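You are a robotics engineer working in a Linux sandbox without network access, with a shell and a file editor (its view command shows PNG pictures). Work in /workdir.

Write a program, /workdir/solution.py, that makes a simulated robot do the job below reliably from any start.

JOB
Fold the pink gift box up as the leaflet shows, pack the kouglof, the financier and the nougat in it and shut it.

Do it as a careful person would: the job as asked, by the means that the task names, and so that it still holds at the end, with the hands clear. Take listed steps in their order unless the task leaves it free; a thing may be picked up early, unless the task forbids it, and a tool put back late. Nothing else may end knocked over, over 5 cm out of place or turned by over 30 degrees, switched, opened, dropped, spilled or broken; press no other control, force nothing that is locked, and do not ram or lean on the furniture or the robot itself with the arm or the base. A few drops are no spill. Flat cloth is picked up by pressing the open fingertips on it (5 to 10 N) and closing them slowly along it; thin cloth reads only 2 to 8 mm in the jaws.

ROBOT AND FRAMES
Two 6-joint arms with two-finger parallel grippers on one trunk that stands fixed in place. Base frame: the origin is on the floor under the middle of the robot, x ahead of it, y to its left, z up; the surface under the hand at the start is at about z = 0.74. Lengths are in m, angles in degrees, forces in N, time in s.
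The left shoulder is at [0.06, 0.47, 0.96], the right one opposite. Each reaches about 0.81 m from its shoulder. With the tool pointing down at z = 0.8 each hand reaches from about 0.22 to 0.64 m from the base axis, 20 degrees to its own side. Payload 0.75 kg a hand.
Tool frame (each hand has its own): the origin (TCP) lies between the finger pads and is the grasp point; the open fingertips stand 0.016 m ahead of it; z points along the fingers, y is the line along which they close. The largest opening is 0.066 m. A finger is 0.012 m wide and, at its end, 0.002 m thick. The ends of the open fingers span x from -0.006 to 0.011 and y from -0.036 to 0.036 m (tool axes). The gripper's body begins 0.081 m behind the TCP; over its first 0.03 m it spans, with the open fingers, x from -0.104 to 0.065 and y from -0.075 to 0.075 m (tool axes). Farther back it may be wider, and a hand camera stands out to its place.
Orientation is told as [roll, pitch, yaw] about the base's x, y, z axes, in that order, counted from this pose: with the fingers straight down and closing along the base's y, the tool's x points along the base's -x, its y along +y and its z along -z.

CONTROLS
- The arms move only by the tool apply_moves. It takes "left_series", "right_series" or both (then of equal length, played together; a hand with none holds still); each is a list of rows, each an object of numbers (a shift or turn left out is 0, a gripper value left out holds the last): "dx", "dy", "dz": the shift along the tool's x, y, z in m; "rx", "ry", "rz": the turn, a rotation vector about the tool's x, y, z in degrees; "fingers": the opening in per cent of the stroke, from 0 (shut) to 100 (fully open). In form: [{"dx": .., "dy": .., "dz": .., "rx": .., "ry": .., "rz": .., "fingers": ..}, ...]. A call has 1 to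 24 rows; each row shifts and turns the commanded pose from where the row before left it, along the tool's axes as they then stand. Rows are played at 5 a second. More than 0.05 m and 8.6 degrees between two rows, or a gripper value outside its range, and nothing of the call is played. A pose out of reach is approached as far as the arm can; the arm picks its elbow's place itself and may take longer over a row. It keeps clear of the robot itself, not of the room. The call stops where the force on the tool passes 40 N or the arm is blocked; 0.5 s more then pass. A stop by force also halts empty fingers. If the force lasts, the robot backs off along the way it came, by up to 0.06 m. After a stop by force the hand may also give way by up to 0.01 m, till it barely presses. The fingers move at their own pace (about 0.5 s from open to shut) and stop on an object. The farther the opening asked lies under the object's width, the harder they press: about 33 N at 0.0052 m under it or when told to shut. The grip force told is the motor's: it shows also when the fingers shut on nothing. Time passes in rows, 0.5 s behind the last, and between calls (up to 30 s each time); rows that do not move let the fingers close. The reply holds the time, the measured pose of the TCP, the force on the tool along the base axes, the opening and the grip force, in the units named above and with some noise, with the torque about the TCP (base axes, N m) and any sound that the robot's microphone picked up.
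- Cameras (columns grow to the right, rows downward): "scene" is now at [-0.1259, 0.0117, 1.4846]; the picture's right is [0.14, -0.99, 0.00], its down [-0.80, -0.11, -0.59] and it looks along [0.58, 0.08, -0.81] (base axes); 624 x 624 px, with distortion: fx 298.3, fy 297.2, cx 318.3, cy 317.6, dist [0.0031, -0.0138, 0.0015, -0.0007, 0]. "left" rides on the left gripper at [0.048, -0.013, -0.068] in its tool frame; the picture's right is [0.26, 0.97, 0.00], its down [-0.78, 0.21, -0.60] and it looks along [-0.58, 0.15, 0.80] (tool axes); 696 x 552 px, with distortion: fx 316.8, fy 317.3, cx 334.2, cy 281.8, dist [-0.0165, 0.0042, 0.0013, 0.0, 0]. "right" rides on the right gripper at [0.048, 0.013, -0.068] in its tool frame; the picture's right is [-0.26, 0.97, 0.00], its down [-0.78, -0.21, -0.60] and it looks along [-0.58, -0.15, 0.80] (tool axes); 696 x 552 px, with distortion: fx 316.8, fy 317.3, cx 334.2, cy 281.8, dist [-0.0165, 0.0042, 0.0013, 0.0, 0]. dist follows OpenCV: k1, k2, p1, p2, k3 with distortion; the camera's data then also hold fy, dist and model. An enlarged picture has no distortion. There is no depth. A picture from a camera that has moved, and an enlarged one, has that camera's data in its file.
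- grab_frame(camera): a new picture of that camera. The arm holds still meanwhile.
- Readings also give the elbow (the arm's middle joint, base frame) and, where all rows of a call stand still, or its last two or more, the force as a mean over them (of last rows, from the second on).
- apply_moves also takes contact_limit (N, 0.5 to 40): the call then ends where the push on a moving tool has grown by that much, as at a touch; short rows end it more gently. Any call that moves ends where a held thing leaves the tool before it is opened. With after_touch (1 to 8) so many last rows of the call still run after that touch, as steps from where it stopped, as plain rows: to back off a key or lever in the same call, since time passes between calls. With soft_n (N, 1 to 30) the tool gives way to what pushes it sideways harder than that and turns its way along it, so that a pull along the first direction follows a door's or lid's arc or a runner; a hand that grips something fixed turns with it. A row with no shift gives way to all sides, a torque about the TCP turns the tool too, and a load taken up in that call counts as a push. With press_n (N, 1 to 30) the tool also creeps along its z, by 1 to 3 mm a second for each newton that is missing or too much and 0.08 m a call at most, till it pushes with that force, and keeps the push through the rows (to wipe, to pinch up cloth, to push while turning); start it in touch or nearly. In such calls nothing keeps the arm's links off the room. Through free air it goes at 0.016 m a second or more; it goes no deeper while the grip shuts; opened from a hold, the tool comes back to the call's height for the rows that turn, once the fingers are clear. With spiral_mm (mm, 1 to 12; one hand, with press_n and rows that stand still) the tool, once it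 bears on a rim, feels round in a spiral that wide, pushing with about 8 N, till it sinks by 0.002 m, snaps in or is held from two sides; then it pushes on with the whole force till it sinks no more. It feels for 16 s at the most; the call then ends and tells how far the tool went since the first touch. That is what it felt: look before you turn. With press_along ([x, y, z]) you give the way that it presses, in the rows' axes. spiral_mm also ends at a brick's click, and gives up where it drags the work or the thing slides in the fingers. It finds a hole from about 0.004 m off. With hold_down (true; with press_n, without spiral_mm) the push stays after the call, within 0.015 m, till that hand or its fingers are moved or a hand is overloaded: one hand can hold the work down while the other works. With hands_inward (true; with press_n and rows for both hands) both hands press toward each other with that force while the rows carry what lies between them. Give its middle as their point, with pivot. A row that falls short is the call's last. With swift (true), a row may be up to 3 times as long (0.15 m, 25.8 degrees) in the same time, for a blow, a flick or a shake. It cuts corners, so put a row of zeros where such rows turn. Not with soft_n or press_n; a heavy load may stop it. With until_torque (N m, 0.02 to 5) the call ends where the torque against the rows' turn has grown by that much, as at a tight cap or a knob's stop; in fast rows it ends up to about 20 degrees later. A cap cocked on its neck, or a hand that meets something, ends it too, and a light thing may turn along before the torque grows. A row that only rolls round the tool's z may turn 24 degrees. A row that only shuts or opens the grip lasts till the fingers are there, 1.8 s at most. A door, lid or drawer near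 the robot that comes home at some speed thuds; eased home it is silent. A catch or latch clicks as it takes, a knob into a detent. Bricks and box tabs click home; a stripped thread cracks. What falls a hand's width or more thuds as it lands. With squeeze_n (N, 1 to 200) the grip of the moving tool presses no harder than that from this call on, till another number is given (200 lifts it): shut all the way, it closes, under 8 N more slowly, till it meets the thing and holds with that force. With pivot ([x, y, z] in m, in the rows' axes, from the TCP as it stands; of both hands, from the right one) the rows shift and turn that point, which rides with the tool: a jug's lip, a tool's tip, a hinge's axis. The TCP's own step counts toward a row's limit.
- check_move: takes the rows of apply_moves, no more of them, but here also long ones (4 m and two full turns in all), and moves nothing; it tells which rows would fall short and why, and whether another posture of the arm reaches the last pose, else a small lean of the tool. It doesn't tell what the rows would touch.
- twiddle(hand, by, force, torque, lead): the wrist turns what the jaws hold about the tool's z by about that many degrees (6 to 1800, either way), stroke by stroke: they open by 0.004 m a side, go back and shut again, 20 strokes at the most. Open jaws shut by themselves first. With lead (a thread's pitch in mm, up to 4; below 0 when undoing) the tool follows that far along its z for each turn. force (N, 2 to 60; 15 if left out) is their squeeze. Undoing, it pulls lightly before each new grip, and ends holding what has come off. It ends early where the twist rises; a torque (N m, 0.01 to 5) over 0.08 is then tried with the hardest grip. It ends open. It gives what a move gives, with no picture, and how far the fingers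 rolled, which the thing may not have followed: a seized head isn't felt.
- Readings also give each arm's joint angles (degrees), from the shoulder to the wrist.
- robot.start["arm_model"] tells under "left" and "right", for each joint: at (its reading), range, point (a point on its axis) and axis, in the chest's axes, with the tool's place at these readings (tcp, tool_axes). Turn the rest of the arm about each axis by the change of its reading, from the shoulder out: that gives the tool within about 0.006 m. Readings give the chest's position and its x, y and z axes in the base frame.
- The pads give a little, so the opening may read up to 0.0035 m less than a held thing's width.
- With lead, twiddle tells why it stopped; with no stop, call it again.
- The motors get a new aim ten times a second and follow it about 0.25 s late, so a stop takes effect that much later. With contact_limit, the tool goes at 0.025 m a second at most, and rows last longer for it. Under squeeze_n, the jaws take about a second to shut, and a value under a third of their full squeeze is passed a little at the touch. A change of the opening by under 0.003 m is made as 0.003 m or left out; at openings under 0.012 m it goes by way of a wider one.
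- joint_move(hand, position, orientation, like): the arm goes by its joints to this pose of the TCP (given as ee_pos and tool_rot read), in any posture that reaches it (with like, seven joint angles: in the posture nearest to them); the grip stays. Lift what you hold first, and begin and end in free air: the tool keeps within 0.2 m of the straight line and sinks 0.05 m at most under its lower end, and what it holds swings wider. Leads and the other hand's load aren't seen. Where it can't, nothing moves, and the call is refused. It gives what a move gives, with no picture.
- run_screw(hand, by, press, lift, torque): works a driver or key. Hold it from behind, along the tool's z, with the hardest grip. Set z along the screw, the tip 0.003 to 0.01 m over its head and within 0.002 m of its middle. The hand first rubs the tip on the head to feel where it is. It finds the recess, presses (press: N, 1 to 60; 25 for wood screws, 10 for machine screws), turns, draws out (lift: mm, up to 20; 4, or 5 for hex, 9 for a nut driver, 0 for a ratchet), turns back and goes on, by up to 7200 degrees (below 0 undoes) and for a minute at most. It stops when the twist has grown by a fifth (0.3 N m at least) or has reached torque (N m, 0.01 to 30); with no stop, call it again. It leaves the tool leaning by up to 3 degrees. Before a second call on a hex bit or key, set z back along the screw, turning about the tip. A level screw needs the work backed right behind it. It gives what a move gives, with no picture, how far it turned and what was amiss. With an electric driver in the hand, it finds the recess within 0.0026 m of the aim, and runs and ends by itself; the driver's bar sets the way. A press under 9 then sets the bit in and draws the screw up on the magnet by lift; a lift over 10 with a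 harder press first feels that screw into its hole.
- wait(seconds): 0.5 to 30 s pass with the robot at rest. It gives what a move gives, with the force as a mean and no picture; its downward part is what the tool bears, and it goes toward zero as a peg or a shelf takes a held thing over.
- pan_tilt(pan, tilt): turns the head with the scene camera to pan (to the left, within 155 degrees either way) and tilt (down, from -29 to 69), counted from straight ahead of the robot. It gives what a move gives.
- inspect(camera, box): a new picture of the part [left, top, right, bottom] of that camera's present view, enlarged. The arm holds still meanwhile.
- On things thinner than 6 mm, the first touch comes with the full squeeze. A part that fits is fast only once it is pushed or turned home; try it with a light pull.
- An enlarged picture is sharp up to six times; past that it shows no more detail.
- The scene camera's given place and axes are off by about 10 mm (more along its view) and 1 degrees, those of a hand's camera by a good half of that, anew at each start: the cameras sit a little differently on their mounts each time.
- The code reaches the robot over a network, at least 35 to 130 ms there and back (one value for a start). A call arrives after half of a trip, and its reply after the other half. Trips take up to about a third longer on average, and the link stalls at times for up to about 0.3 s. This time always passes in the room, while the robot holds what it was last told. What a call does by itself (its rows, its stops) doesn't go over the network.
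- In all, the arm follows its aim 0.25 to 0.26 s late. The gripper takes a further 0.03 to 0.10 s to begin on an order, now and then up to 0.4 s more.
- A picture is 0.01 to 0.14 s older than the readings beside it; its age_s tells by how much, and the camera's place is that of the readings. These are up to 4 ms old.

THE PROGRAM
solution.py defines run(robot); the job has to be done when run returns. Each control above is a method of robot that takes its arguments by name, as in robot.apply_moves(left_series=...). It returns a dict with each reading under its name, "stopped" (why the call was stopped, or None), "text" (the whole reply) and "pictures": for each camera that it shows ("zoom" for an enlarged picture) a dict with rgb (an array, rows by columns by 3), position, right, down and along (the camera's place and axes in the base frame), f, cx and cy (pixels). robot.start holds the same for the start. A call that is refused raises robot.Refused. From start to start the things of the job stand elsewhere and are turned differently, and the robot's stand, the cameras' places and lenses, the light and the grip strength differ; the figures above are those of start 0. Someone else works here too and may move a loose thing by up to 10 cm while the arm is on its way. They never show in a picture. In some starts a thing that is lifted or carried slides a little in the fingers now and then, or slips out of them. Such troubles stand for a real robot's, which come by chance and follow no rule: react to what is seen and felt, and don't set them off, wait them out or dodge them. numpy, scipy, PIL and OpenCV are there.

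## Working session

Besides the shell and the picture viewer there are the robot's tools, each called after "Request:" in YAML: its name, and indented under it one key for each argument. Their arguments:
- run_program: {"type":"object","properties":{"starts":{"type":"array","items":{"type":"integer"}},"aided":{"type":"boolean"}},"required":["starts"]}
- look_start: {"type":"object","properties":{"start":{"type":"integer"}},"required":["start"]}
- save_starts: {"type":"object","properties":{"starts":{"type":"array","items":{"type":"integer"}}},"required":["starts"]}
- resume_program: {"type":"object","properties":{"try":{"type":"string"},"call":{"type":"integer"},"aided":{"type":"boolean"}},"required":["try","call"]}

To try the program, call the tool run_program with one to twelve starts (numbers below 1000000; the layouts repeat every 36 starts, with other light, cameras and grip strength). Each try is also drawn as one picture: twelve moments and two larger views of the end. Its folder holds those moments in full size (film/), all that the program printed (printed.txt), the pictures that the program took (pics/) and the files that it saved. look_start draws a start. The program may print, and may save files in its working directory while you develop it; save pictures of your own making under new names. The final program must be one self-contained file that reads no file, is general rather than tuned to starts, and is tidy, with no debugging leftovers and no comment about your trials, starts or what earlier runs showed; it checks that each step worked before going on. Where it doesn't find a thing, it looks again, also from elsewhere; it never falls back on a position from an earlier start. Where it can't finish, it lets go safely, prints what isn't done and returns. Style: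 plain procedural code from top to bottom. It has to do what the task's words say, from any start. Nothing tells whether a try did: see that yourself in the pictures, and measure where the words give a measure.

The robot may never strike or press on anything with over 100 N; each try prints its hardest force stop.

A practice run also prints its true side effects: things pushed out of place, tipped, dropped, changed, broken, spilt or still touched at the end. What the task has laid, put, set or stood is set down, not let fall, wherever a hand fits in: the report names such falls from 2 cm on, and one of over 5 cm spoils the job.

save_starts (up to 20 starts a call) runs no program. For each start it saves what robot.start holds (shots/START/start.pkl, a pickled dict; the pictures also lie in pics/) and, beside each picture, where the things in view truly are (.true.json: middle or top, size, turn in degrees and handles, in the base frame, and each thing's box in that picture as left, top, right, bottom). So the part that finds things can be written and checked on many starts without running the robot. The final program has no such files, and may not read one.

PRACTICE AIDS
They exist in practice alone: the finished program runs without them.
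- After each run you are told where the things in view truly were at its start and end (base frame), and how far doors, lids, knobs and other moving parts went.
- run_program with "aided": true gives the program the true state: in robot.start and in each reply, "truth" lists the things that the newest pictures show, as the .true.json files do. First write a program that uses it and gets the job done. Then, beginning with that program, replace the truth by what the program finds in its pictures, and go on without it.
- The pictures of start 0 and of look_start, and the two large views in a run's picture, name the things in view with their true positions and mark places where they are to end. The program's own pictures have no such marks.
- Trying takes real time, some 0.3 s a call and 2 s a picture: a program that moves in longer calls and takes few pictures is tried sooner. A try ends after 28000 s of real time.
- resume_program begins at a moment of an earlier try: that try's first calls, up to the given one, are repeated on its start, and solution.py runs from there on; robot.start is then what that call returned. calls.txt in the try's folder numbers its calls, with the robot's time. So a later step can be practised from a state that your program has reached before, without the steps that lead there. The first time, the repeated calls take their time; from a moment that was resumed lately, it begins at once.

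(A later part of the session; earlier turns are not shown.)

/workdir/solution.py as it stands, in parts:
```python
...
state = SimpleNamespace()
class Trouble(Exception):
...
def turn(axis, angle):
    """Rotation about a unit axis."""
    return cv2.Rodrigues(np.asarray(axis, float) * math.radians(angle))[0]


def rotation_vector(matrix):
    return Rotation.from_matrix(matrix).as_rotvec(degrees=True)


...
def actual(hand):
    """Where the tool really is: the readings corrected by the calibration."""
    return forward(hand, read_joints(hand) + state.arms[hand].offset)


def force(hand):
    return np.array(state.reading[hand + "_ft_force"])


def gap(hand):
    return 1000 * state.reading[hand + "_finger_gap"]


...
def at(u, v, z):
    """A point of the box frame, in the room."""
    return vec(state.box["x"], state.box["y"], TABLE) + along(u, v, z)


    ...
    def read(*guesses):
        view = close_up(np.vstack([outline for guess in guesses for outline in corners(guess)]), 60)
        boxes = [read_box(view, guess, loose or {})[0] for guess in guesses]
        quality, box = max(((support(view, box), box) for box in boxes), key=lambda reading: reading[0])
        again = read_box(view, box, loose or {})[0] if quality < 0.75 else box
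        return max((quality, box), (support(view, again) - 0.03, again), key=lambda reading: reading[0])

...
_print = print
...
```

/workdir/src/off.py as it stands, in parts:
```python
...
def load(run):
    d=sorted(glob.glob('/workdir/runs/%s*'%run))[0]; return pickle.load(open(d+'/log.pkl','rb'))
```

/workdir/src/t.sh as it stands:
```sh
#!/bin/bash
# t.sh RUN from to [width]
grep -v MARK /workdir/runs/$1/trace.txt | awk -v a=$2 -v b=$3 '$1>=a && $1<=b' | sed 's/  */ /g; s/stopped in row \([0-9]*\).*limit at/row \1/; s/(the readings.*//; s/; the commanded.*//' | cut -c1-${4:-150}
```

```bash
cd /workdir/src; ./t.sh 071_start8 163 296 140; for s in 16 10 13; do ./t.sh 080_start$s 100 340 140 | grep -B2 -A2 fold_front; done; cat > /tmp/lg.py <<'E'
import sys,os,pickle,glob
os.chdir('/tmp'); exec(open('/workdir/solution.py').read())
run_,a,b,h=sys.argv[1],int(sys.argv[2]),int(sys.argv[3]),sys.argv[4]
box=None
L=[];V=[]
for f in sorted(glob.glob('/workdir/runs/%s/log*.pkl'%run_)):
    l,v=pickle.load(open(f,'rb')); L+=l; V+=[(x[0],x[4]) for x in v]
for n,stack,hands,arms,r in L:
    if a<=n<=b and h in hands:
        state.reading=r; cmd,aim,push,way,sag,off,op=arms[h]; state.arms={h:SimpleNamespace(offset=off)}
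        state.box=[x for m,x in V if m>=n][0]; B=turn(Z,state.box['yaw']); p,ax=actual(h); f=lambda v:'%.1f %.1f %.1f'%tuple(B.T@v)
        _print(n,stack[-1:] and stack[-1][:7],'at',f(p-at(0,0,0)),'e',f(p-aim[0]),'rot',f(rotation_vector(ax@aim[1].T)),'F',f(force(h)),'M %.0f %.0f'%tuple(1000*B.T@r[h+'_moment'])[:2],'g %.1f/%.0f'%(gap(h),op),'sag',np.round(sag,1))
E
python3 /tmp/lg.py 080_start5 79 99 left
```

```text
 163 look (315 211 -61) front 1 back 86 lid -26 lbe -22 | q 0.56 back 149!86 lid -51!-26 lbe -42!-22 rw 0!-9
 165 look (315 211 -61) rbe -22 rw -0 | q 0.90 rbe -41!-22
 168 pressed r[151 -3 4 e 1 -3 -1 F 1 0 20 g0]
 179 pressed l[-35 -6 4 e -5 -1 -0 F -0 -1 13 g0] r[151 -3 4 e 1 -3 -1 F 3 -1 24 g0]
 192 tip_up left right inner
 216 peak (376 160 -105) back 79 ri 43 l[191 -32 24 e 2 -3 10 F -3 -4 25 g49]
 219 look (377 162 -104) ri 20 | q 0.88 
 219 tip_up left left inner
 244 peak (378 161 -103) li 42 l[-193 -28 24 e -3 0 -0 F -5 -11 27 g52]
 247 look (380 151 -105) li 20 | q 0.94 
 247 tip_up left front
 270 peak (381 151 -104) front 39 l[-96 -73 22 e -0 -3 -2 F -1 -9 26 g55]
 273 look (387 149 -105) front 18 | q 0.94 
 282 pressed r[140 3 3 e 5 -3 -1 F -2 0 24 g0]
 283 fold_front
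 292 peak (395 146 -107) front 143 lfe -15 rfe -15 l[36 5 35 e 1 3 1 F -0 -6 10 g39] r[141 5 3 e 6 -1 -0 F -1 1 23 g0]
 295 look (395 146 -107) front 85 lfe -1 rfe -1 | q 0.93 front 62!85 lfe -14!-1 rfe -14!-1
 295 == 4 work_at((365, 140, -93))
 295 == 5 raise_strip("right")
 295 carry [365. 140. -93.]
 273 look (402 229 -105) front 18 | q 0.88 
 282 pressed r[139 4 3 e 4 -1 -1 F -5 2 22 g0]
 283 fold_front
 292 peak (407 227 -107) front 146 back 79 lfe -21 rfe -21 l[36 3 36 e 1 2 1 F -2 -7 10 g40] r[139 6 3 e 4 -0 -1 F -2 0 24 g0]
 295 look (407 227 -107) front 87 lfe -9 rfe -9 | q 0.84 
 257 look (403 146 -107) front 18 | q 0.77 
 266 pressed r[140 3 4 e 5 -2 1 F 3 -1 27 g0]
 267 fold_front
 276 peak (406 145 -108) front 147 lfe -26 rfe -26 l[38 3 33 e 3 1 0 F -2 -7 10 g40] r[140 4 4 e 5 -1 1 F 4 0 29 g0]
 279 look (406 145 -108) front 88 lfe -12 rfe -12 | q 0.71 
 279 pressed r[139 4 3 e 4 -1 -1 F -2 -1 25 g0]
 280 look (401 160 -113) | q 0.93 E [-3.4 -5. -0.9]
 280 fold_front
 288 peak (409 156 -116) front 140 lfe -8 rfe -8 l[42 4 38 e -3 4 2 F 1 -2 10 g39] r[139 7 3 e 5 1 -1 F -1 -1 27 g0]
 291 look (409 156 -116) front 83 lfe -1 rfe -1 | q 0.88 E [-3.5 -4.4 -0.9] front 63!83 lfe -14!-1 rfe -14!-1
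--
 313 pressed r[140 7 3 e 5 1 -1 F 0 -1 27 g0]
 314 look (372 174 -112) | q 0.95 E [-4. -4.2 -1.5] front 63!83 rfe -14!-1
 314 fold_front
 325 peak (372 174 -113) front 149 lfe -32 rfe -32 l[33 1 33 e -2 -1 -1 F -4 -7 13 g39] r[140 7 3 e 5 2 -1 F -1 -0 23 g0]
 328 look (372 174 -113) front 89 lfe -15 rfe -15 | q 0.90 
79 tip_up at -19.1 230.1 98.9 e 0.9 -2.8 -2.9 rot -0.4 0.1 0.0 F -2.5 -3.3 -0.5 M -14 40 g 66.0/66 sag [-0.   0.2 -0.1  1.   0.1 -0.5]
80 tip_up at -18.2 230.4 10.7 e 1.8 -2.5 -1.1 rot -0.5 0.3 -0.2 F 0.0 -0.4 1.2 M -18 31 g 66.0/66 sag [-0.   0.2 -0.1  1.   0.1 -0.5]
81 tip_up at -22.1 231.7 7.2 e -2.1 -1.2 -4.6 rot -0.3 0.2 -0.2 F 2.3 2.1 -2.9 M -31 4 g 66.0/66 sag [ 0.3  0.5 -0.5  1.1  0.7 -0.4]
82 tip_up at -21.6 234.0 12.7 e -1.6 1.1 0.9 rot 0.1 0.2 0.3 F 0.9 0.5 -1.1 M -14 40 g 66.0/66 sag [ 0.2  0.9 -0.2  1.2  0.3 -0.7]
83 tip_up at -15.2 233.5 14.3 e 4.8 0.6 2.5 rot 0.5 -0.7 -0.1 F -2.9 -2.8 1.2 M 59 -40 g 66.0/66 sag [ 0.1  0.8 -0.1  0.9  0.5 -0.4]
84 tip_up at -16.9 231.9 3.4 e 3.1 -1.0 -0.9 rot 0.5 -0.2 -0.9 F 1.5 -0.2 18.2 M 412 344 g 65.8/66 sag [ 0.1  0.8 -0.1  0.9  0.5 -0.4]
85 tip_up at -16.9 231.8 3.2 e 3.1 -1.1 -1.1 rot 0.6 -0.3 -1.0 F 1.2 0.5 20.3 M 469 439 g 65.8/66 sag [ 0.1  0.8 -0.1  0.9  0.5 -0.4]
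86 tip_up at -16.7 231.9 3.3 e 3.3 -0.9 -0.1 rot 0.5 -0.4 -0.6 F 1.1 3.0 13.8 M 354 317 g 65.8/66 sag [ 0.1  0.8 -0.1  0.9  0.5 -0.4]
87 tip_up at -16.7 231.8 2.9 e 3.3 -1.0 1.9 rot 0.5 -0.1 -0.5 F 1.6 1.3 19.8 M 384 447 g 65.8/66 sag [ 0.1  0.8 -0.1  0.9  0.5 -0.4]
88 tip_up at -16.6 231.9 2.8 e 3.4 -1.0 2.9 rot 0.3 -0.2 -0.4 F 0.5 1.3 17.9 M 411 479 g 65.8/66 sag [ 0.1  0.8 -0.1  0.9  0.5 -0.4]
89 tip_up at -16.6 231.8 2.6 e 3.4 -1.0 4.2 rot 0.4 -0.4 -0.4 F 0.1 -1.0 18.8 M 312 549 g 65.8/66 sag [ 0.1  0.8 -0.1  0.9  0.5 -0.4]
90 tip_up at -16.5 231.9 2.6 e 3.5 -0.9 5.5 rot 0.1 -0.4 -0.4 F 0.1 -1.1 20.3 M 361 558 g 65.8/66 sag [ 0.1  0.8 -0.1  0.9  0.5 -0.4]
91 tip_up at -16.7 232.2 1.9 e 3.3 -0.6 5.8 rot 0.6 -0.2 -0.2 F -0.1 -0.9 20.1 M 392 577 g 65.8/66 sag [ 0.1  0.8 -0.1  0.9  0.5 -0.4]
92 tip_up at -16.6 232.3 1.8 e 3.4 -0.5 6.7 rot 0.4 -0.4 -0.2 F -0.8 -0.7 23.1 M 191 530 g 65.8/66 sag [ 0.1  0.8 -0.1  0.9  0.5 -0.4]
93 tip_up at -16.7 232.3 1.9 e 3.3 -0.5 7.1 rot 0.1 -0.6 -0.2 F -0.8 -0.9 21.9 M -53 348 g 65.8/66 sag [ 0.1  0.8 -0.1  0.9  0.5 -0.4]
94 tip_up at -16.7 232.3 1.9 e 3.3 -0.5 7.6 rot -0.3 -0.7 -0.2 F -1.2 -0.9 23.3 M -705 -124 g 65.8/66 sag [ 0.1  0.8 -0.1  0.9  0.5 -0.4]
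95 tip_up at -11.8 226.1 2.1 e 8.2 -4.2 4.3 rot 0.1 -1.0 -0.2 F 2.4 1.5 17.4 M -374 -129 g 49.8/49 sag [ 0.1  0.8 -0.1  0.9  0.5 -0.4]
96 tip_up at -10.7 224.9 3.4 e 9.3 -4.3 3.3 rot -0.2 -1.3 -0.3 F 4.8 2.6 16.2 M -383 -192 g 46.7/47 sag [ 0.1  0.8 -0.1  0.9  0.5 -0.4]
97 tip_up at -14.5 222.7 11.4 e 5.5 -0.3 -0.8 rot 0.2 -0.6 -0.3 F 2.3 1.8 -2.2 M 5 -13 g 65.8/66 sag [ 0.1  0.8 -0.1  0.9  0.5 -0.4]
98 tip_up at -20.9 232.2 47.8 e -0.9 -0.6 -3.7 rot 0.1 -0.2 -0.0 F 0.2 -0.2 -1.1 M 36 -18 g 65.8/66 sag [ 0.1  0.8 -0.1  0.9  0.5 -0.4]
```

```bash
cd /workdir; ls; ls src; wc -l src/*.py; ls runs 2>/dev/null | tail -20
```

```text
__pycache__
dev
pics
runs
shots
solution.py
src
start0
a_base.py
b_see.py
bz_things.py
c_cal.py
chk.py
cy_station.py
cz_room.py
d_ops.py
data.py
data2.py
dbg.py
dry.py
e_fold.py
ex.sh
f_pack.py
g_job.py
lay.py
mk.sh
off.py
old
remark.py
smap.py
t.sh
tr.sh
v1.py
vw.py
   303 src/a_base.py
   311 src/b_see.py
   126 src/bz_things.py
   114 src/c_cal.py
    36 src/chk.py
    52 src/cy_station.py
   109 src/cz_room.py
   171 src/d_ops.py
    16 src/data.py
    17 src/data2.py
   137 src/dbg.py
    56 src/dry.py
   373 src/e_fold.py
   187 src/f_pack.py
   218 src/g_job.py
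    22 src/lay.py
     4 src/off.py
    16 src/remark.py
    23 src/smap.py
    11 src/v1.py
    13 src/vw.py
  2315 total
071_start10
071_start13
071_start16
071_start3
071_start5
071_start8
072_start8
073_start8
074_start8
075_start8
076_start8
077_start8
078_start8
079_start8
080_start10
080_start13
080_start16
080_start3
080_start5
080_start8
```

```bash
cd /workdir/src; cat a_base.py b_see.py
```

```text
"""Fold the pink gift box, pack the three cakes in it and shut it.

Lengths are in mm, angles in degrees, forces in N.  A pose is a pair: the point
midway between the fingertips, and the tool's axes as the columns of a matrix.
The box frame has u to the right along the box, v toward the lid and z up.
"""
import itertools
import math
import re
from types import SimpleNamespace

import cv2
import numpy as np
from scipy.optimize import least_squares
from scipy.spatial import cKDTree
from scipy.spatial.transform import Rotation

X, Y, Z = np.eye(3)
HANDS = {"left": 1, "right": -1}
TABLE = 740.0
CARD = 3.0

state = SimpleNamespace()


class Trouble(Exception):
    """A step did not go as planned."""


# ---------------------------------------------------------------- geometry

def vec(*values):
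    return np.array(values, float)


def unit(v):
    return np.asarray(v, float) / np.linalg.norm(v)


def sin(angle):
    return math.sin(math.radians(angle))


def cos(angle):
    return math.cos(math.radians(angle))


def wrap(angle, period=360):
    return (angle + period / 2) % period - period / 2


def turn(axis, angle):
    """Rotation about a unit axis."""
    return cv2.Rodrigues(np.asarray(axis, float) * math.radians(angle))[0]


def rotation_vector(matrix):
    return Rotation.from_matrix(matrix).as_rotvec(degrees=True)


def tool_axes(shaft, closing):
    """Tool axes for a hand that stands along `shaft` from its tips and closes along `closing`."""
    z = -unit(shaft)
    y = unit(closing - z * (closing @ z))
    return np.column_stack([np.cross(y, z), y, z])


def direction(azimuth, tilt):
    """Unit vector that leans by `tilt` from the vertical toward `azimuth`."""
    return vec(sin(tilt) * cos(azimuth), sin(tilt) * sin(azimuth), cos(tilt))


# ---------------------------------------------------------------- arm model

UPPER_ARM, ELBOW_SET, FOREARM = math.hypot(300, 60), math.degrees(math.atan2(60, 300)), 300.0
WRIST_TO_TIPS = vec(3.5, 0, 215.7)
TCP_TO_TIPS = vec(3.5, 0, 16)
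FLANGE = np.array([[0, 0, 1.0], [0, 1, 0], [-1, 0, 0]])
TOOL_DOWN = np.diag([-1.0, 1, -1])
JOINT_LOW = vec(-170, -100, 8, -165, 4, -172)
JOINT_HIGH = vec(170, 68, 172, 165, 123, 172)
STIFFNESS = vec(1500, 5300, 3500, 1000, 1200, 500)  # N mm per degree
FRICTION = vec(0.2, 0.5, 0.4, 0.15, 0.1, 0.3)       # degrees by which a moving joint trails
OPEN = 66.0


def shoulder(hand):
    return vec(60, 470 * HANDS[hand], 960)


def chain(hand, q):
    """Pose of the tool, and a point on and the direction of each joint's axis."""
    side, base = HANDS[hand], shoulder(hand)
    waist = turn(Z, -side * q[0])
    elbow = base + waist @ turn(Y, q[1] + ELBOW_SET) @ Z * UPPER_ARM
    forearm = waist @ turn(Y, q[1] + q[2] - 90)
    wrist = elbow + forearm[:, 0] * FOREARM
    rolled = forearm @ turn(X, -side * q[3])
    bent = rolled @ turn(Y, q[4])
    axes = bent @ turn(X, -side * q[5]) @ FLANGE
    pivots = np.array([base, base, elbow, wrist, wrist, wrist])
    lines = np.array([-side * Z, waist[:, 1], waist[:, 1], -side * forearm[:, 0], rolled[:, 1], -side * bent[:, 0]])
    return (wrist + axes @ WRIST_TO_TIPS, axes), pivots, lines


def forward(hand, q):
    return chain(hand, q)[0]


def inverse(hand, pose):
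    """Joint angles for a pose; NaN where the arm is too short."""
    side = HANDS[hand]
    wrist = pose[0] - pose[1] @ WRIST_TO_TIPS - shoulder(hand)
    cosine = (wrist @ wrist - UPPER_ARM ** 2 - FOREARM ** 2) / (2 * UPPER_ARM * FOREARM)
    if cosine > 1:
        return np.full(6, np.nan)
    azimuth, bend = math.degrees(math.atan2(wrist[1], wrist[0])), math.degrees(math.acos(cosine))
    lean = math.degrees(math.atan2(math.hypot(*wrist[:2]), wrist[2])
                        - math.atan2(FOREARM * sin(bend), UPPER_ARM + FOREARM * cosine))
    m = (turn(Z, azimuth) @ turn(Y, lean + bend - 90)).T @ pose[1] @ FLANGE.T
    roll, pitch, spin = np.degrees([math.atan2(m[1, 0], -m[2, 0]), math.acos(np.clip(m[0, 0], -1, 1)),
                                    math.atan2(m[0, 1], m[0, 2])])
    return vec(-side * azimuth, lean - ELBOW_SET, bend + ELBOW_SET, -side * roll, pitch, -side * spin)


def reachable(hand, pose, margin=0.0):
    q = inverse(hand, pose) - state.arms[hand].offset
    return bool(np.all((q > JOINT_LOW + margin) & (q < JOINT_HIGH - margin)))


# ---------------------------------------------------------------- motion

def call(name, **arguments):
    reply = getattr(state.robot, name)(**arguments)
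    if "left_ee_pos" in reply:
        state.reading = reply
    state.clicks += bool(re.search(r"heard:.*click", reply["text"]))
    return reply


def read_pose(hand):
    axes = Rotation.from_euler("xyz", state.reading[hand + "_tool_rot"], degrees=True).as_matrix() @ TOOL_DOWN
    return 1000 * np.array(state.reading[hand + "_ee_pos"]) + axes @ TCP_TO_TIPS, axes


def read_joints(hand):
    return inverse(hand, read_pose(hand))


def actual(hand):
    """Where the tool really is: the readings corrected by the calibration."""
    return forward(hand, read_joints(hand) + state.arms[hand].offset)


def force(hand):
    return np.array(state.reading[hand + "_ft_force"])


def gap(hand):
    return 1000 * state.reading[hand + "_finger_gap"]


def new_arm(hand):
    """offset: true minus read joint angles; sag: read minus commanded; way: each joint's last direction."""
    return SimpleNamespace(offset=np.zeros(6), sag=np.zeros(6), way=np.zeros(6), command=read_pose(hand),
                           aim=read_pose(hand), joints=read_joints(hand), push=np.zeros(3), opening=OPEN)


def key(point, axes, opening=None, push=(0, 0, 0)):
    """A waypoint: a pose, the opening there, and the force that the tips are to exert there."""
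    return SimpleNamespace(pose=(np.asarray(point, float), axes), opening=opening, push=np.asarray(push, float))


def between(a, b, share):
    twist = rotation_vector(a[1].T @ b[1])
    return a[0] + (b[0] - a[0]) * share, a[1] @ turn(twist, share)


def distance(a, b, step, angle):
    """The number of rows that it takes from pose a to pose b."""
    return max(np.linalg.norm(b[0] - a[0]) / step, np.linalg.norm(rotation_vector(a[1].T @ b[1])) / angle)


def interpolate(hand, keys, step, angle):
    arm = state.arms[hand]
    last, rows = key(*arm.aim, arm.opening, arm.push), []
    for k in keys:
        opening = last.opening if k.opening is None else k.opening
        count = max(1, math.ceil(max(distance(last.pose, k.pose, step, angle), abs(opening - last.opening) / 25,
                                     np.linalg.norm(k.push - last.push) / 5) - 1e-6))
        for share in np.arange(1, count + 1) / count:
            rows.append(key(*between(last.pose, k.pose, share), last.opening + (opening - last.opening) * share,
                            last.push + (k.push - last.push) * share))
        last = rows[-1]
    return rows


def compensate(hand, row):
    """The pose to command so that the soft, sticky joints come to this row and exert its force."""
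    arm = state.arms[hand]
    if not reachable(hand, row.pose):
        raise Trouble("the %s arm does not reach %s" % (hand, np.round(row.pose[0])))
    q = inverse(hand, row.pose)
    _, pivots, lines = chain(hand, q)
    give = np.cross(lines, row.pose[0] - pivots) @ row.push / STIFFNESS
    change = q - arm.joints + give - getattr(arm, "give", 0)
    arm.way = np.clip(arm.way + change / 0.06, -1, 1)
    arm.joints, arm.give, arm.aim, arm.push, arm.opening = q, give, row.pose, row.push, row.opening
    return forward(hand, q - arm.offset - arm.sag + arm.way * FRICTION + give)


def series(hand, commands):
    arm, rows = state.arms[hand], []
    for (point, axes), opening in commands:
        start, frame = arm.command
        shift = frame.T @ (point - start - (axes - frame) @ TCP_TO_TIPS) / 1000
        values = [*shift, *rotation_vector(frame.T @ axes), np.clip(100 * opening / OPEN, 0, 100)]
        rows.append(dict(zip(("dx", "dy", "dz", "rx", "ry", "rz", "fingers"), map(float, values))))
        arm.command = point, axes
    return rows


def in_short_steps(commands):
    """The commands, each a pose and an opening for each hand, with more between those that lie too far apart."""
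    last, result = {hand: state.arms[hand].command for hand in commands[0]}, []
    for command in commands:
        parts = max(1, math.ceil(max(distance(last[hand], pose, 46, 8.2) for hand, (pose, _) in command.items())))
        result += [{hand: (between(last[hand], pose, part / parts), opening) for hand, (pose, opening) in command.items()}
                   for part in range(1, parts + 1)]
        last = {hand: pose for hand, (pose, _) in command.items()}
    return result


def resume_from_here(hand):
    arm = state.arms[hand]
    arm.command, arm.aim, arm.push, arm.give = read_pose(hand), actual(hand), np.zeros(3), 0
    arm.joints, arm.way = inverse(hand, arm.aim), np.zeros(6)


def play(paths, **options):
    """Play rows, given for one hand or both, in calls of at most 24."""
    for hand, rows in paths.items():
        for row in rows:
            if not reachable(hand, row.pose):
                raise Trouble("the %s arm does not reach %s" % (hand, np.round(row.pose[0])))
    queue = [{hand: (compensate(hand, row), row.opening) for hand, rows in paths.items() for row in rows[i:i + 1] or rows[-1:]}
             for i in range(max(map(len, paths.values())))]
    while queue:
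        queue = in_short_steps(queue)
        idle = {hand: (arm.command, arm.opening) for hand, arm in state.arms.items()}
        rows = {hand + "_series": series(hand, [command[hand] for command in queue[:24]]) for hand in queue[0]}
        stopped = call("apply_moves", **rows, **options)["stopped"]
        if not stopped:
            queue = queue[24:]
            continue
        row = re.search(r"row (\d+).*held thing left", stopped)
        if state.carrying or not row:
            for hand in HANDS:
                resume_from_here(hand)
            raise Trouble("a move was stopped: " + stopped)
        # Card that slides off a finger is no mishap: both hands take up their commands again.
        for hand, arm in state.arms.items():
            arm.command = read_pose(hand)
        queue = [{**idle, **command} for command in queue[int(row.group(1)) - 1:]]


def move(hand, *keys, step=30.0, angle=7.0, **options):
    """Go through waypoints on straight lines, by at most `step` and `angle` a row."""
    play({hand: interpolate(hand, keys, step, angle)}, **options)


def joint_rows(hand, first, last):
    """Rows that go from one waypoint to another by the joints, which is safe from the wrist's limits."""
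    start, end = inverse(hand, first.pose), inverse(hand, last.pose)
    probes = [forward(hand, start + (end - start) * share) for share in np.linspace(0, 1, 9)]
    count = math.ceil(8 * max(distance(a, b, 36, 7.2) for a, b in zip(probes, probes[1:])) - 1e-3)
    opening = state.arms[hand].opening if last.opening is None else last.opening
    return [key(*forward(hand, start + (end - start) * i / count), opening) for i in range(1, count + 1)]


def here(hand):
    arm = state.arms[hand]
    return key(*arm.aim, arm.opening)


def swing(hand, goal):
    if not reachable(hand, goal.pose):
        raise Trouble("the %s arm does not reach %s" % (hand, np.round(goal.pose[0])))
    return joint_rows(hand, here(hand), goal) or [goal]


def settle(hand, tolerance=1.2, bearing=np.zeros(3)):
    """Learn how the joints sag here, and make up for it, except in the direction in which the tips bear on something."""
    arm = state.arms[hand]
    for _ in range(3):
        point, axes = actual(hand)
        point = point - bearing * ((point - arm.aim[0]) @ bearing)
        if np.linalg.norm(point - arm.aim[0]) < tolerance:
            return
        reached = inverse(hand, (point, axes))
        arm.sag = arm.sag + reached - arm.joints
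        arm.joints = reached
        play({hand: [key(*arm.aim, arm.opening, arm.push)] * 2})


# ---------------------------------------------------------------- box model

def panel_table():
    """Each panel's parent, a point on its hinge, the way it points and its outline, on the flat blank."""
    def mirrored(half):
        return half + [(-u, v) for u, v in reversed(half)]

    panels = {
        "floor": (None, (0, 0), (0, 1), mirrored([(108.2, -51.5), (108.2, 51.5)])),
        "front": ("floor", (0, -51.5), (0, -1),
                  mirrored([(4, -98.6), (9, -102.5), (11, -108.8), (105.3, -108.8), (105.3, -51.5)])),
        "back": ("floor", (0, 51.5), (0, 1), mirrored([(105.3, 51.5), (105.3, 109.3)])),
        "lid": ("back", (0, 109.3), (0, 1), mirrored([(97.3, 109.3), (97.3, 209)])),
        "flap": ("lid", (0, 209), (0, 1),
                 mirrored([(92.2, 209), (92.2, 238), (89.5, 249), (82, 257.5), (70, 260.8)])),
    }
    ear = [(105.3, 54.3), (148.5, 54.3), (152.5, 58), (152.5, 91), (127.3, 105.2), (105.3, 106.7)]
    wing = [(97.3, 111.5), (105, 113), (117, 119.5), (130, 132.5), (145.7, 154.5), (145.7, 185.5), (97.3, 202)]
    for side, s in (("left", -1), ("right", 1)):
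        for name, parent, hinge, outline in (
                ("front ear", "front", 105.3, [(u, -v) for u, v in reversed(ear)]),
                ("back ear", "back", 105.3, ear),
                ("wing", "lid", 97.3, wing),
                ("outer", "floor", 108.2, [(108.2, -52.5), (166.3, -52.5), (166.3, 52.5), (108.2, 52.5)]),
                ("top", side + " outer", 166.3, [(166.3, -48.5), (173.2, -48.5), (173.2, 48.5), (166.3, 48.5)]),
                ("inner", side + " top", 173.2, [(173.2, -48.3), (229, -46), (229, -9.5), (231.5, -9.5),
                                                 (231.5, 9.5), (229, 9.5), (229, 46), (173.2, 48.3)])):
            panels[side + " " + name] = (parent, (s * hinge, 0), (s, 0), [(s * u, v) for u, v in outline[::s]])
    return {name: SimpleNamespace(parent=parent, hinge=vec(*hinge, CARD / 2), outward=vec(*outward, 0),
                                  outline=np.array([(u, v, CARD / 2) for u, v in outline]))
            for name, (parent, hinge, outward, outline) in panels.items()}


PANELS = panel_table()
HINGES = list(PANELS)[1:]


def placements(box):
    """For each panel, the rotation and shift that take it from the flat blank into the room."""
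    placed = {"floor": (turn(Z, box["yaw"]), vec(box["x"], box["y"], TABLE))}
    for name in HINGES:
        panel = PANELS[name]
        axes, shift = placed[panel.parent]
        fold = turn(vec(panel.outward[1], -panel.outward[0], 0), box[name])
        placed[name] = axes @ fold, shift + axes @ (panel.hinge - fold @ panel.hinge)
    return placed


def flat_box(x, y, yaw):
    return {"x": x, "y": y, "yaw": yaw, **dict.fromkeys(HINGES, 0.0)}


def corners(box):
    return [PANELS[name].outline @ axes.T + shift for name, (axes, shift) in placements(box).items()]


def at(u, v, z):
    """A point of the box frame, in the room."""
    return vec(state.box["x"], state.box["y"], TABLE) + along(u, v, z)


def along(u, v, z):
    """A direction of the box frame, in the room."""
    return turn(Z, state.box["yaw"]) @ vec(u, v, z)


def silhouette(outlines, shape):
    mask = np.zeros(shape[:2], np.uint8)
    for outline in outlines:
        cv2.fillPoly(mask, [np.round(outline * 8).astype(np.int32)], 1, shift=3)
    return mask


PANEL_MAPS = np.array([silhouette([2 * panel.outline[:, :2] + 540], (1080, 1080)) for panel in PANELS.values()], bool)


def on_panel(number, points):
    """Whether points of the flat blank lie on a panel."""
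    cells = np.clip(np.round(2 * points[..., :2] + 540), 0, 1079).astype(int)
    return PANEL_MAPS[number, cells[..., 1], cells[..., 0]]


def border_samples(spacing=5.0):
    """Points on the panels' borders: their panel's number, place and outward direction on the flat blank."""
    samples = []
    for number, panel in enumerate(PANELS.values()):
        for a, b in zip(panel.outline, np.roll(panel.outline, -1, axis=0)):
            count, normal = int(np.linalg.norm(b - a) / spacing), unit(np.cross(b - a, Z))
            normal *= -1 if on_panel(number, (a + b) / 2 + normal) else 1
            samples += [(number, *(a + (b - a) * (i + 0.5) / count), *normal) for i in range(count)]
    samples = np.array(samples)
    return samples[:, 0].astype(int), samples[:, 1:4], samples[:, 4:]


BORDER_PANEL, BORDER_POINT, BORDER_NORMAL = border_samples()
BORDER_CUT = ~np.any([on_panel(number, BORDER_POINT + BORDER_NORMAL) for number in range(len(PANELS))], axis=0)


def stacked(box):
    return [np.array(part) for part in zip(*placements(box).values())]


def border(box, eye, chosen=slice(None)):
    """Border points on the faces that look toward `eye`, with the outward direction and the face's normal at each."""
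    axes, shifts = (part[BORDER_PANEL[chosen]] for part in stacked(box))
    points = np.einsum("nij,nj->ni", axes, BORDER_POINT[chosen]) + shifts
    faces = axes[:, :, 2] * np.sign(np.sum((eye - points) * axes[:, :, 2], axis=1, keepdims=True))
    return points + faces * CARD / 2, np.einsum("nij,nj->ni", axes, BORDER_NORMAL[chosen]), faces


def first_hit(box, eye, points):
    """The share of the way from the eye to each point at which the line of sight meets the card."""
    axes, shifts = stacked(box)
    origins, rays = np.einsum("pi,pij->pj", eye - shifts, axes)[:, None], (points - eye) @ axes
    shares = (CARD / 2 - origins[..., 2]) / (rays[..., 2] + 1e-9)
    hits = on_panel(np.arange(len(axes))[:, None], origins + rays * shares[..., None])
    return np.where(hits, shares, np.inf).min(0)


# ---------------------------------------------------------------- pictures

def colour_maps(rgb):
    """For each pixel: how surely it is the card's pink, and whether it is the robot's grey."""
    red, green, blue = np.moveaxis(np.log(rgb + 8), -1, 0)
    tint = blue - green + 0.75 * (red - green)
    wood = tint[(rgb[..., 0] > 0.6 * np.percentile(rgb[..., 0], 90)) & (tint > -0.28)]
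    contrast = np.clip((262 - rgb[..., 1]) / 45, 0.3, 1)
    level = (np.percentile(wood, 12) + 0.02) * contrast if wood.size else 0
    grey = (red - blue < np.interp(rgb[..., 0], (70, 130), (0.36, 0.05))) & (rgb[..., 1] < 215)
    return np.dstack([np.clip((tint - level - 0.05 * contrast) / (0.13 * contrast), 0, 1) * ~grey, grey]).astype(np.float32)


def as_view(picture, camera):
    """A picture with its lens and told place; for a hand's camera also its place in the tool."""
    left, _, right = np.linalg.svd(np.array([picture["right"], picture["down"], picture["along"]]).T)
    rgb = cv2.GaussianBlur(picture["rgb"].astype(np.float32), (0, 0), 0.7)
    view = SimpleNamespace(camera=camera, rgb=rgb, colours=colour_maps(rgb), told=(1000 * np.array(picture["position"]), left @ right),
                           focal=vec(picture["f"], picture.get("fy", picture["f"])),
                           centre=vec(picture["cx"], picture["cy"]), dist=picture.get("dist", [0] * 5))
    if camera in HANDS:
        point, axes = read_pose(camera)
        view.joints = read_joints(camera)
        view.told = axes.T @ (view.told[0] - point), axes.T @ view.told[1]
    view.pose = camera_pose(view)
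    return view


def camera_pose(view, mount=None, offset=None):
    mount = state.mounts[view.camera] if mount is None else mount
    point, axes = view.told[0] + view.told[1] @ mount[3:], view.told[1] @ turn(mount[:3], 1)
    if view.camera not in HANDS:
        return point, axes
    tips, tool = forward(view.camera, view.joints + (state.arms[view.camera].offset if offset is None else offset))
    return tips + tool @ point, tool @ axes


def project(view, points, pose=None):
    origin, axes = pose or view.pose
    local = (points - origin) @ axes
    x, y = np.moveaxis(np.clip(local[..., :2] / np.maximum(local[..., 2:], 1), -1.8, 1.8), -1, 0)
    k1, k2, p1, p2, k3 = view.dist
    r2 = np.minimum(x * x + y * y, 2.4)
    gain = 1 + k1 * r2 + k2 * r2 ** 2 + k3 * r2 ** 3
    return view.centre + view.focal * np.stack([x * gain + 2 * p1 * x * y + p2 * (r2 + 2 * x * x),
                                                y * gain + p1 * (r2 + 2 * y * y) + 2 * p2 * x * y], -1)


def sample(image, pixels):
    pixels = pixels.astype(np.float32)
    return cv2.remap(image, pixels[..., 0], pixels[..., 1], cv2.INTER_LINEAR, borderMode=cv2.BORDER_CONSTANT)


def photograph(camera):
    return as_view(call("grab_frame", camera=camera)["pictures"][camera], camera)


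def close_up(points, margin=25):
    """An enlarged picture of the head camera that holds these points."""
    pixels = project(state.overview, np.asarray(points))
    low, high = pixels.min(0), pixels.max(0)
    size = state.overview.rgb.shape[0]
    half = int(min(max(52, (high - low).max() / 2 + margin / 3), size / 2 - 1))
    u, v = np.clip((low + high) / 2, half, size - half).astype(int).tolist()
    reply = call("inspect", camera="scene", box=[u - half, v - half, u + half, v + half])
    return as_view(reply["pictures"]["zoom"], "scene")


def search(view, box, reach, turns, cell=4.0):
    """The shift and turn on the table that lay the box's silhouette best on the pink in a picture."""
    eye, size = view.pose[0], int(310 / cell)
    span = int(reach / cell) + size
    grid = np.arange(-span, span + 1) * cell
    gx, gy = np.meshgrid(box["x"] + grid, box["y"] + grid)
    pixels = project(view, np.dstack([gx, gy, np.full_like(gx, TABLE + CARD)]))
    score = sample(2 * view.colours[..., 0] + view.colours[..., 1] - 1, pixels)
    found = []
    for yaw in box["yaw"] + np.asarray(turns):
        shadows = [eye[:2] + (c[:, :2] - eye[:2]) * (eye[2] - TABLE - CARD) / (eye[2] - c[:, 2:])
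                   for c in corners({**box, "yaw": yaw})]
        inside = silhouette([(s - (box["x"], box["y"])) / cell + size for s in shadows], (2 * size + 1,) * 2)
        around = cv2.dilate(inside, np.ones((13, 13), np.uint8))
        template = 2 * inside.astype(np.float32) - around
        _, best, _, (i, j) = cv2.minMaxLoc(cv2.matchTemplate(score, template, cv2.TM_CCORR))
        found.append((best / around.sum(), grid[i + size], grid[j + size], yaw))
    quality, dx, dy, yaw = max(found)
    return {**box, "x": box["x"] + dx, "y": box["y"] + dy, "yaw": yaw}, quality


def expected_edges(view, box, pose=None):
    """Where the pink should be seen to end, at the table or at a cut face: sample numbers, pixels and normals."""
    pose = pose or view.pose
    points, outward, faces = border(box, pose[0])
    sight = (pose[0] - points) / np.linalg.norm(pose[0] - points, axis=1, keepdims=True)
    across = np.cross(sight, np.cross(outward, faces))
    across *= np.sign(np.sum(across * outward, axis=1, keepdims=True)) / np.linalg.norm(across, axis=1, keepdims=True)
    inner, near, far = first_hit(box, pose[0], np.r_[points - 2 * outward, points + 3 * across, points + 6 * across]).reshape(3, -1)
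    cut_face = BORDER_CUT & (np.sum(outward * sight, axis=1) > 0.45) & (near > 1)
    chosen = np.flatnonzero((inner > 1) & (np.sum(faces * sight, axis=1) > 0.12) & (cut_face | np.isinf(near) & np.isinf(far)))
    pixels = project(view, points[chosen], pose)
    tangents = project(view, (points + np.cross(outward, faces))[chosen], pose) - pixels
    normals = tangents[:, ::-1] * (1, -1) / (np.linalg.norm(tangents, axis=1, keepdims=True) + 1e-9)
    normals *= np.sign(np.sum(normals * (project(view, (points + across)[chosen], pose) - pixels), axis=1, keepdims=True))
    return chosen, pixels, normals


def edge_profiles(view, pixels, normals, reach):
    """Offsets along the normals, how clearly the pink ends at each, and whether the robot is in the way there."""
    offsets = np.arange(-reach - 3, reach + 3.1, 0.5)
    if not len(pixels):
        return offsets[6:-6], *np.zeros((2, 0, len(offsets) - 12))
    pink, grey = np.moveaxis(sample(view.colours, pixels[:, None] + normals[:, None] * offsets[:, None]), -1, 0)
    hidden = np.minimum(grey[:, 9:-3], grey[:, 12:])
    strength = (pink[:, :-12] + pink[:, 3:-9] + pink[:, 5:-7] - pink[:, 7:-5] - 2 * pink[:, 9:-3]) / 3
    return offsets[6:-6], np.maximum(strength, 0) * (1 - hidden), hidden


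def find_edges(view, box, reach, pose=None):
    """Where the pink ends near its expected edges: sample numbers, pixels and normals."""
    chosen, pixels, normals = expected_edges(view, box, pose)
    offsets, strength, _ = edge_profiles(view, pixels, normals, reach)
    best = np.argmax(strength - 0.3 * np.abs(offsets) / reach, axis=1)
    weights = np.maximum(strength - 0.3, 0) ** 2 * (np.abs(offsets - offsets[best, None]) < 2.2)
    found = weights.max(1) > 0.02
    shifts = weights[found] @ offsets / weights[found].sum(1)
    return chosen[found], pixels[found] + normals[found] * shifts[:, None], normals[found]


def agreement(view, box, reach=2):
    """The expected edges that the picture bears out, less a share of those that it belies."""
    _, strength, hidden = edge_profiles(view, *expected_edges(view, box)[1:], reach)
    return np.sum(strength.max(1, initial=0) - 0.35 * (1 - hidden.max(1, initial=0)))


def edge_errors(view, box, edges, pose=None):
    pose = pose or view.pose
    chosen, pixels, normals = edges
    return np.sum((project(view, border(box, pose[0], chosen)[0], pose) - pixels) * normals, axis=1)


def robust_fit(errors, spread, noise, guess=0):
    """Parameters, near zero by `spread`, that make the errors small; outliers count little."""
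    def residuals(x):
        e = errors(x * spread) / noise
        return np.r_[np.sign(e) * np.sqrt(np.log1p(e * e)), x]

    return least_squares(residuals, guess / spread, max_nfev=10, xtol=1e-3).x * spread


def fit_box(view, box, spreads, reaches=(14, 7, 4, 3)):
    """Fit the named entries of the box to a picture; also tell which border samples agree."""
    names, spread, start = list(spreads), vec(*spreads.values()), dict(box)

    def changed(x):
        return {**start, **{name: start[name] + d for name, d in zip(names, x)}}

    x = np.zeros(len(names))
    for reach in reaches:
        edges = find_edges(view, changed(x), reach)
        if len(edges[0]) < 12:
            return start, []
        x = robust_fit(lambda x: edge_errors(view, changed(x), edges), spread, max(1.0, reach / 4), x)
    return changed(x), edges[0][np.abs(edge_errors(view, changed(x), edges)) < 1.5]


def read_box(view, box, loose):
    """The box as a picture shows it.  The hinges named in `loose` may be anywhere within their ranges."""
    spreads = {"x": 6, "y": 6, "yaw": 3, **{name: 1.5 for name in HINGES if abs(box[name]) > 1.5}}
    box = fit_box(view, box, {"x": 6, "y": 6, "yaw": 3}, (14, 7))[0]
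    for name, (low, high) in loose.items():
        box = max(({**box, name: angle} for angle in np.arange(low, high + 1, 1.5)),
                  key=lambda b: agreement(view, b) - abs(b[name] - box[name]) / 40)
    return fit_box(view, box, {**spreads, **dict.fromkeys(loose, 4)}, (8, 4, 3))


def fit_camera(view, box, reaches):
    """The camera's pose as the flat blank's outline tells it, and the edges that tell so."""
    pose = view.pose
    for reach in reaches:
        edges = find_edges(view, box, reach, pose)
        if len(edges[0]) < 30:
            return None

        def changed(x, start=pose):
            return start[0] + x[3:], start[1] @ turn(x[:3], 1)

        pose = changed(robust_fit(lambda x: edge_errors(view, box, edges, changed(x)), vec(3, 3, 3, 15, 15, 15),
                                  max(0.7, reach / 5)))
    good = np.abs(edge_errors(view, box, edges, pose)) < 1.5
    return tuple(part[good] for part in edges) if good.sum() > max(30, 0.6 * len(good)) else None
```

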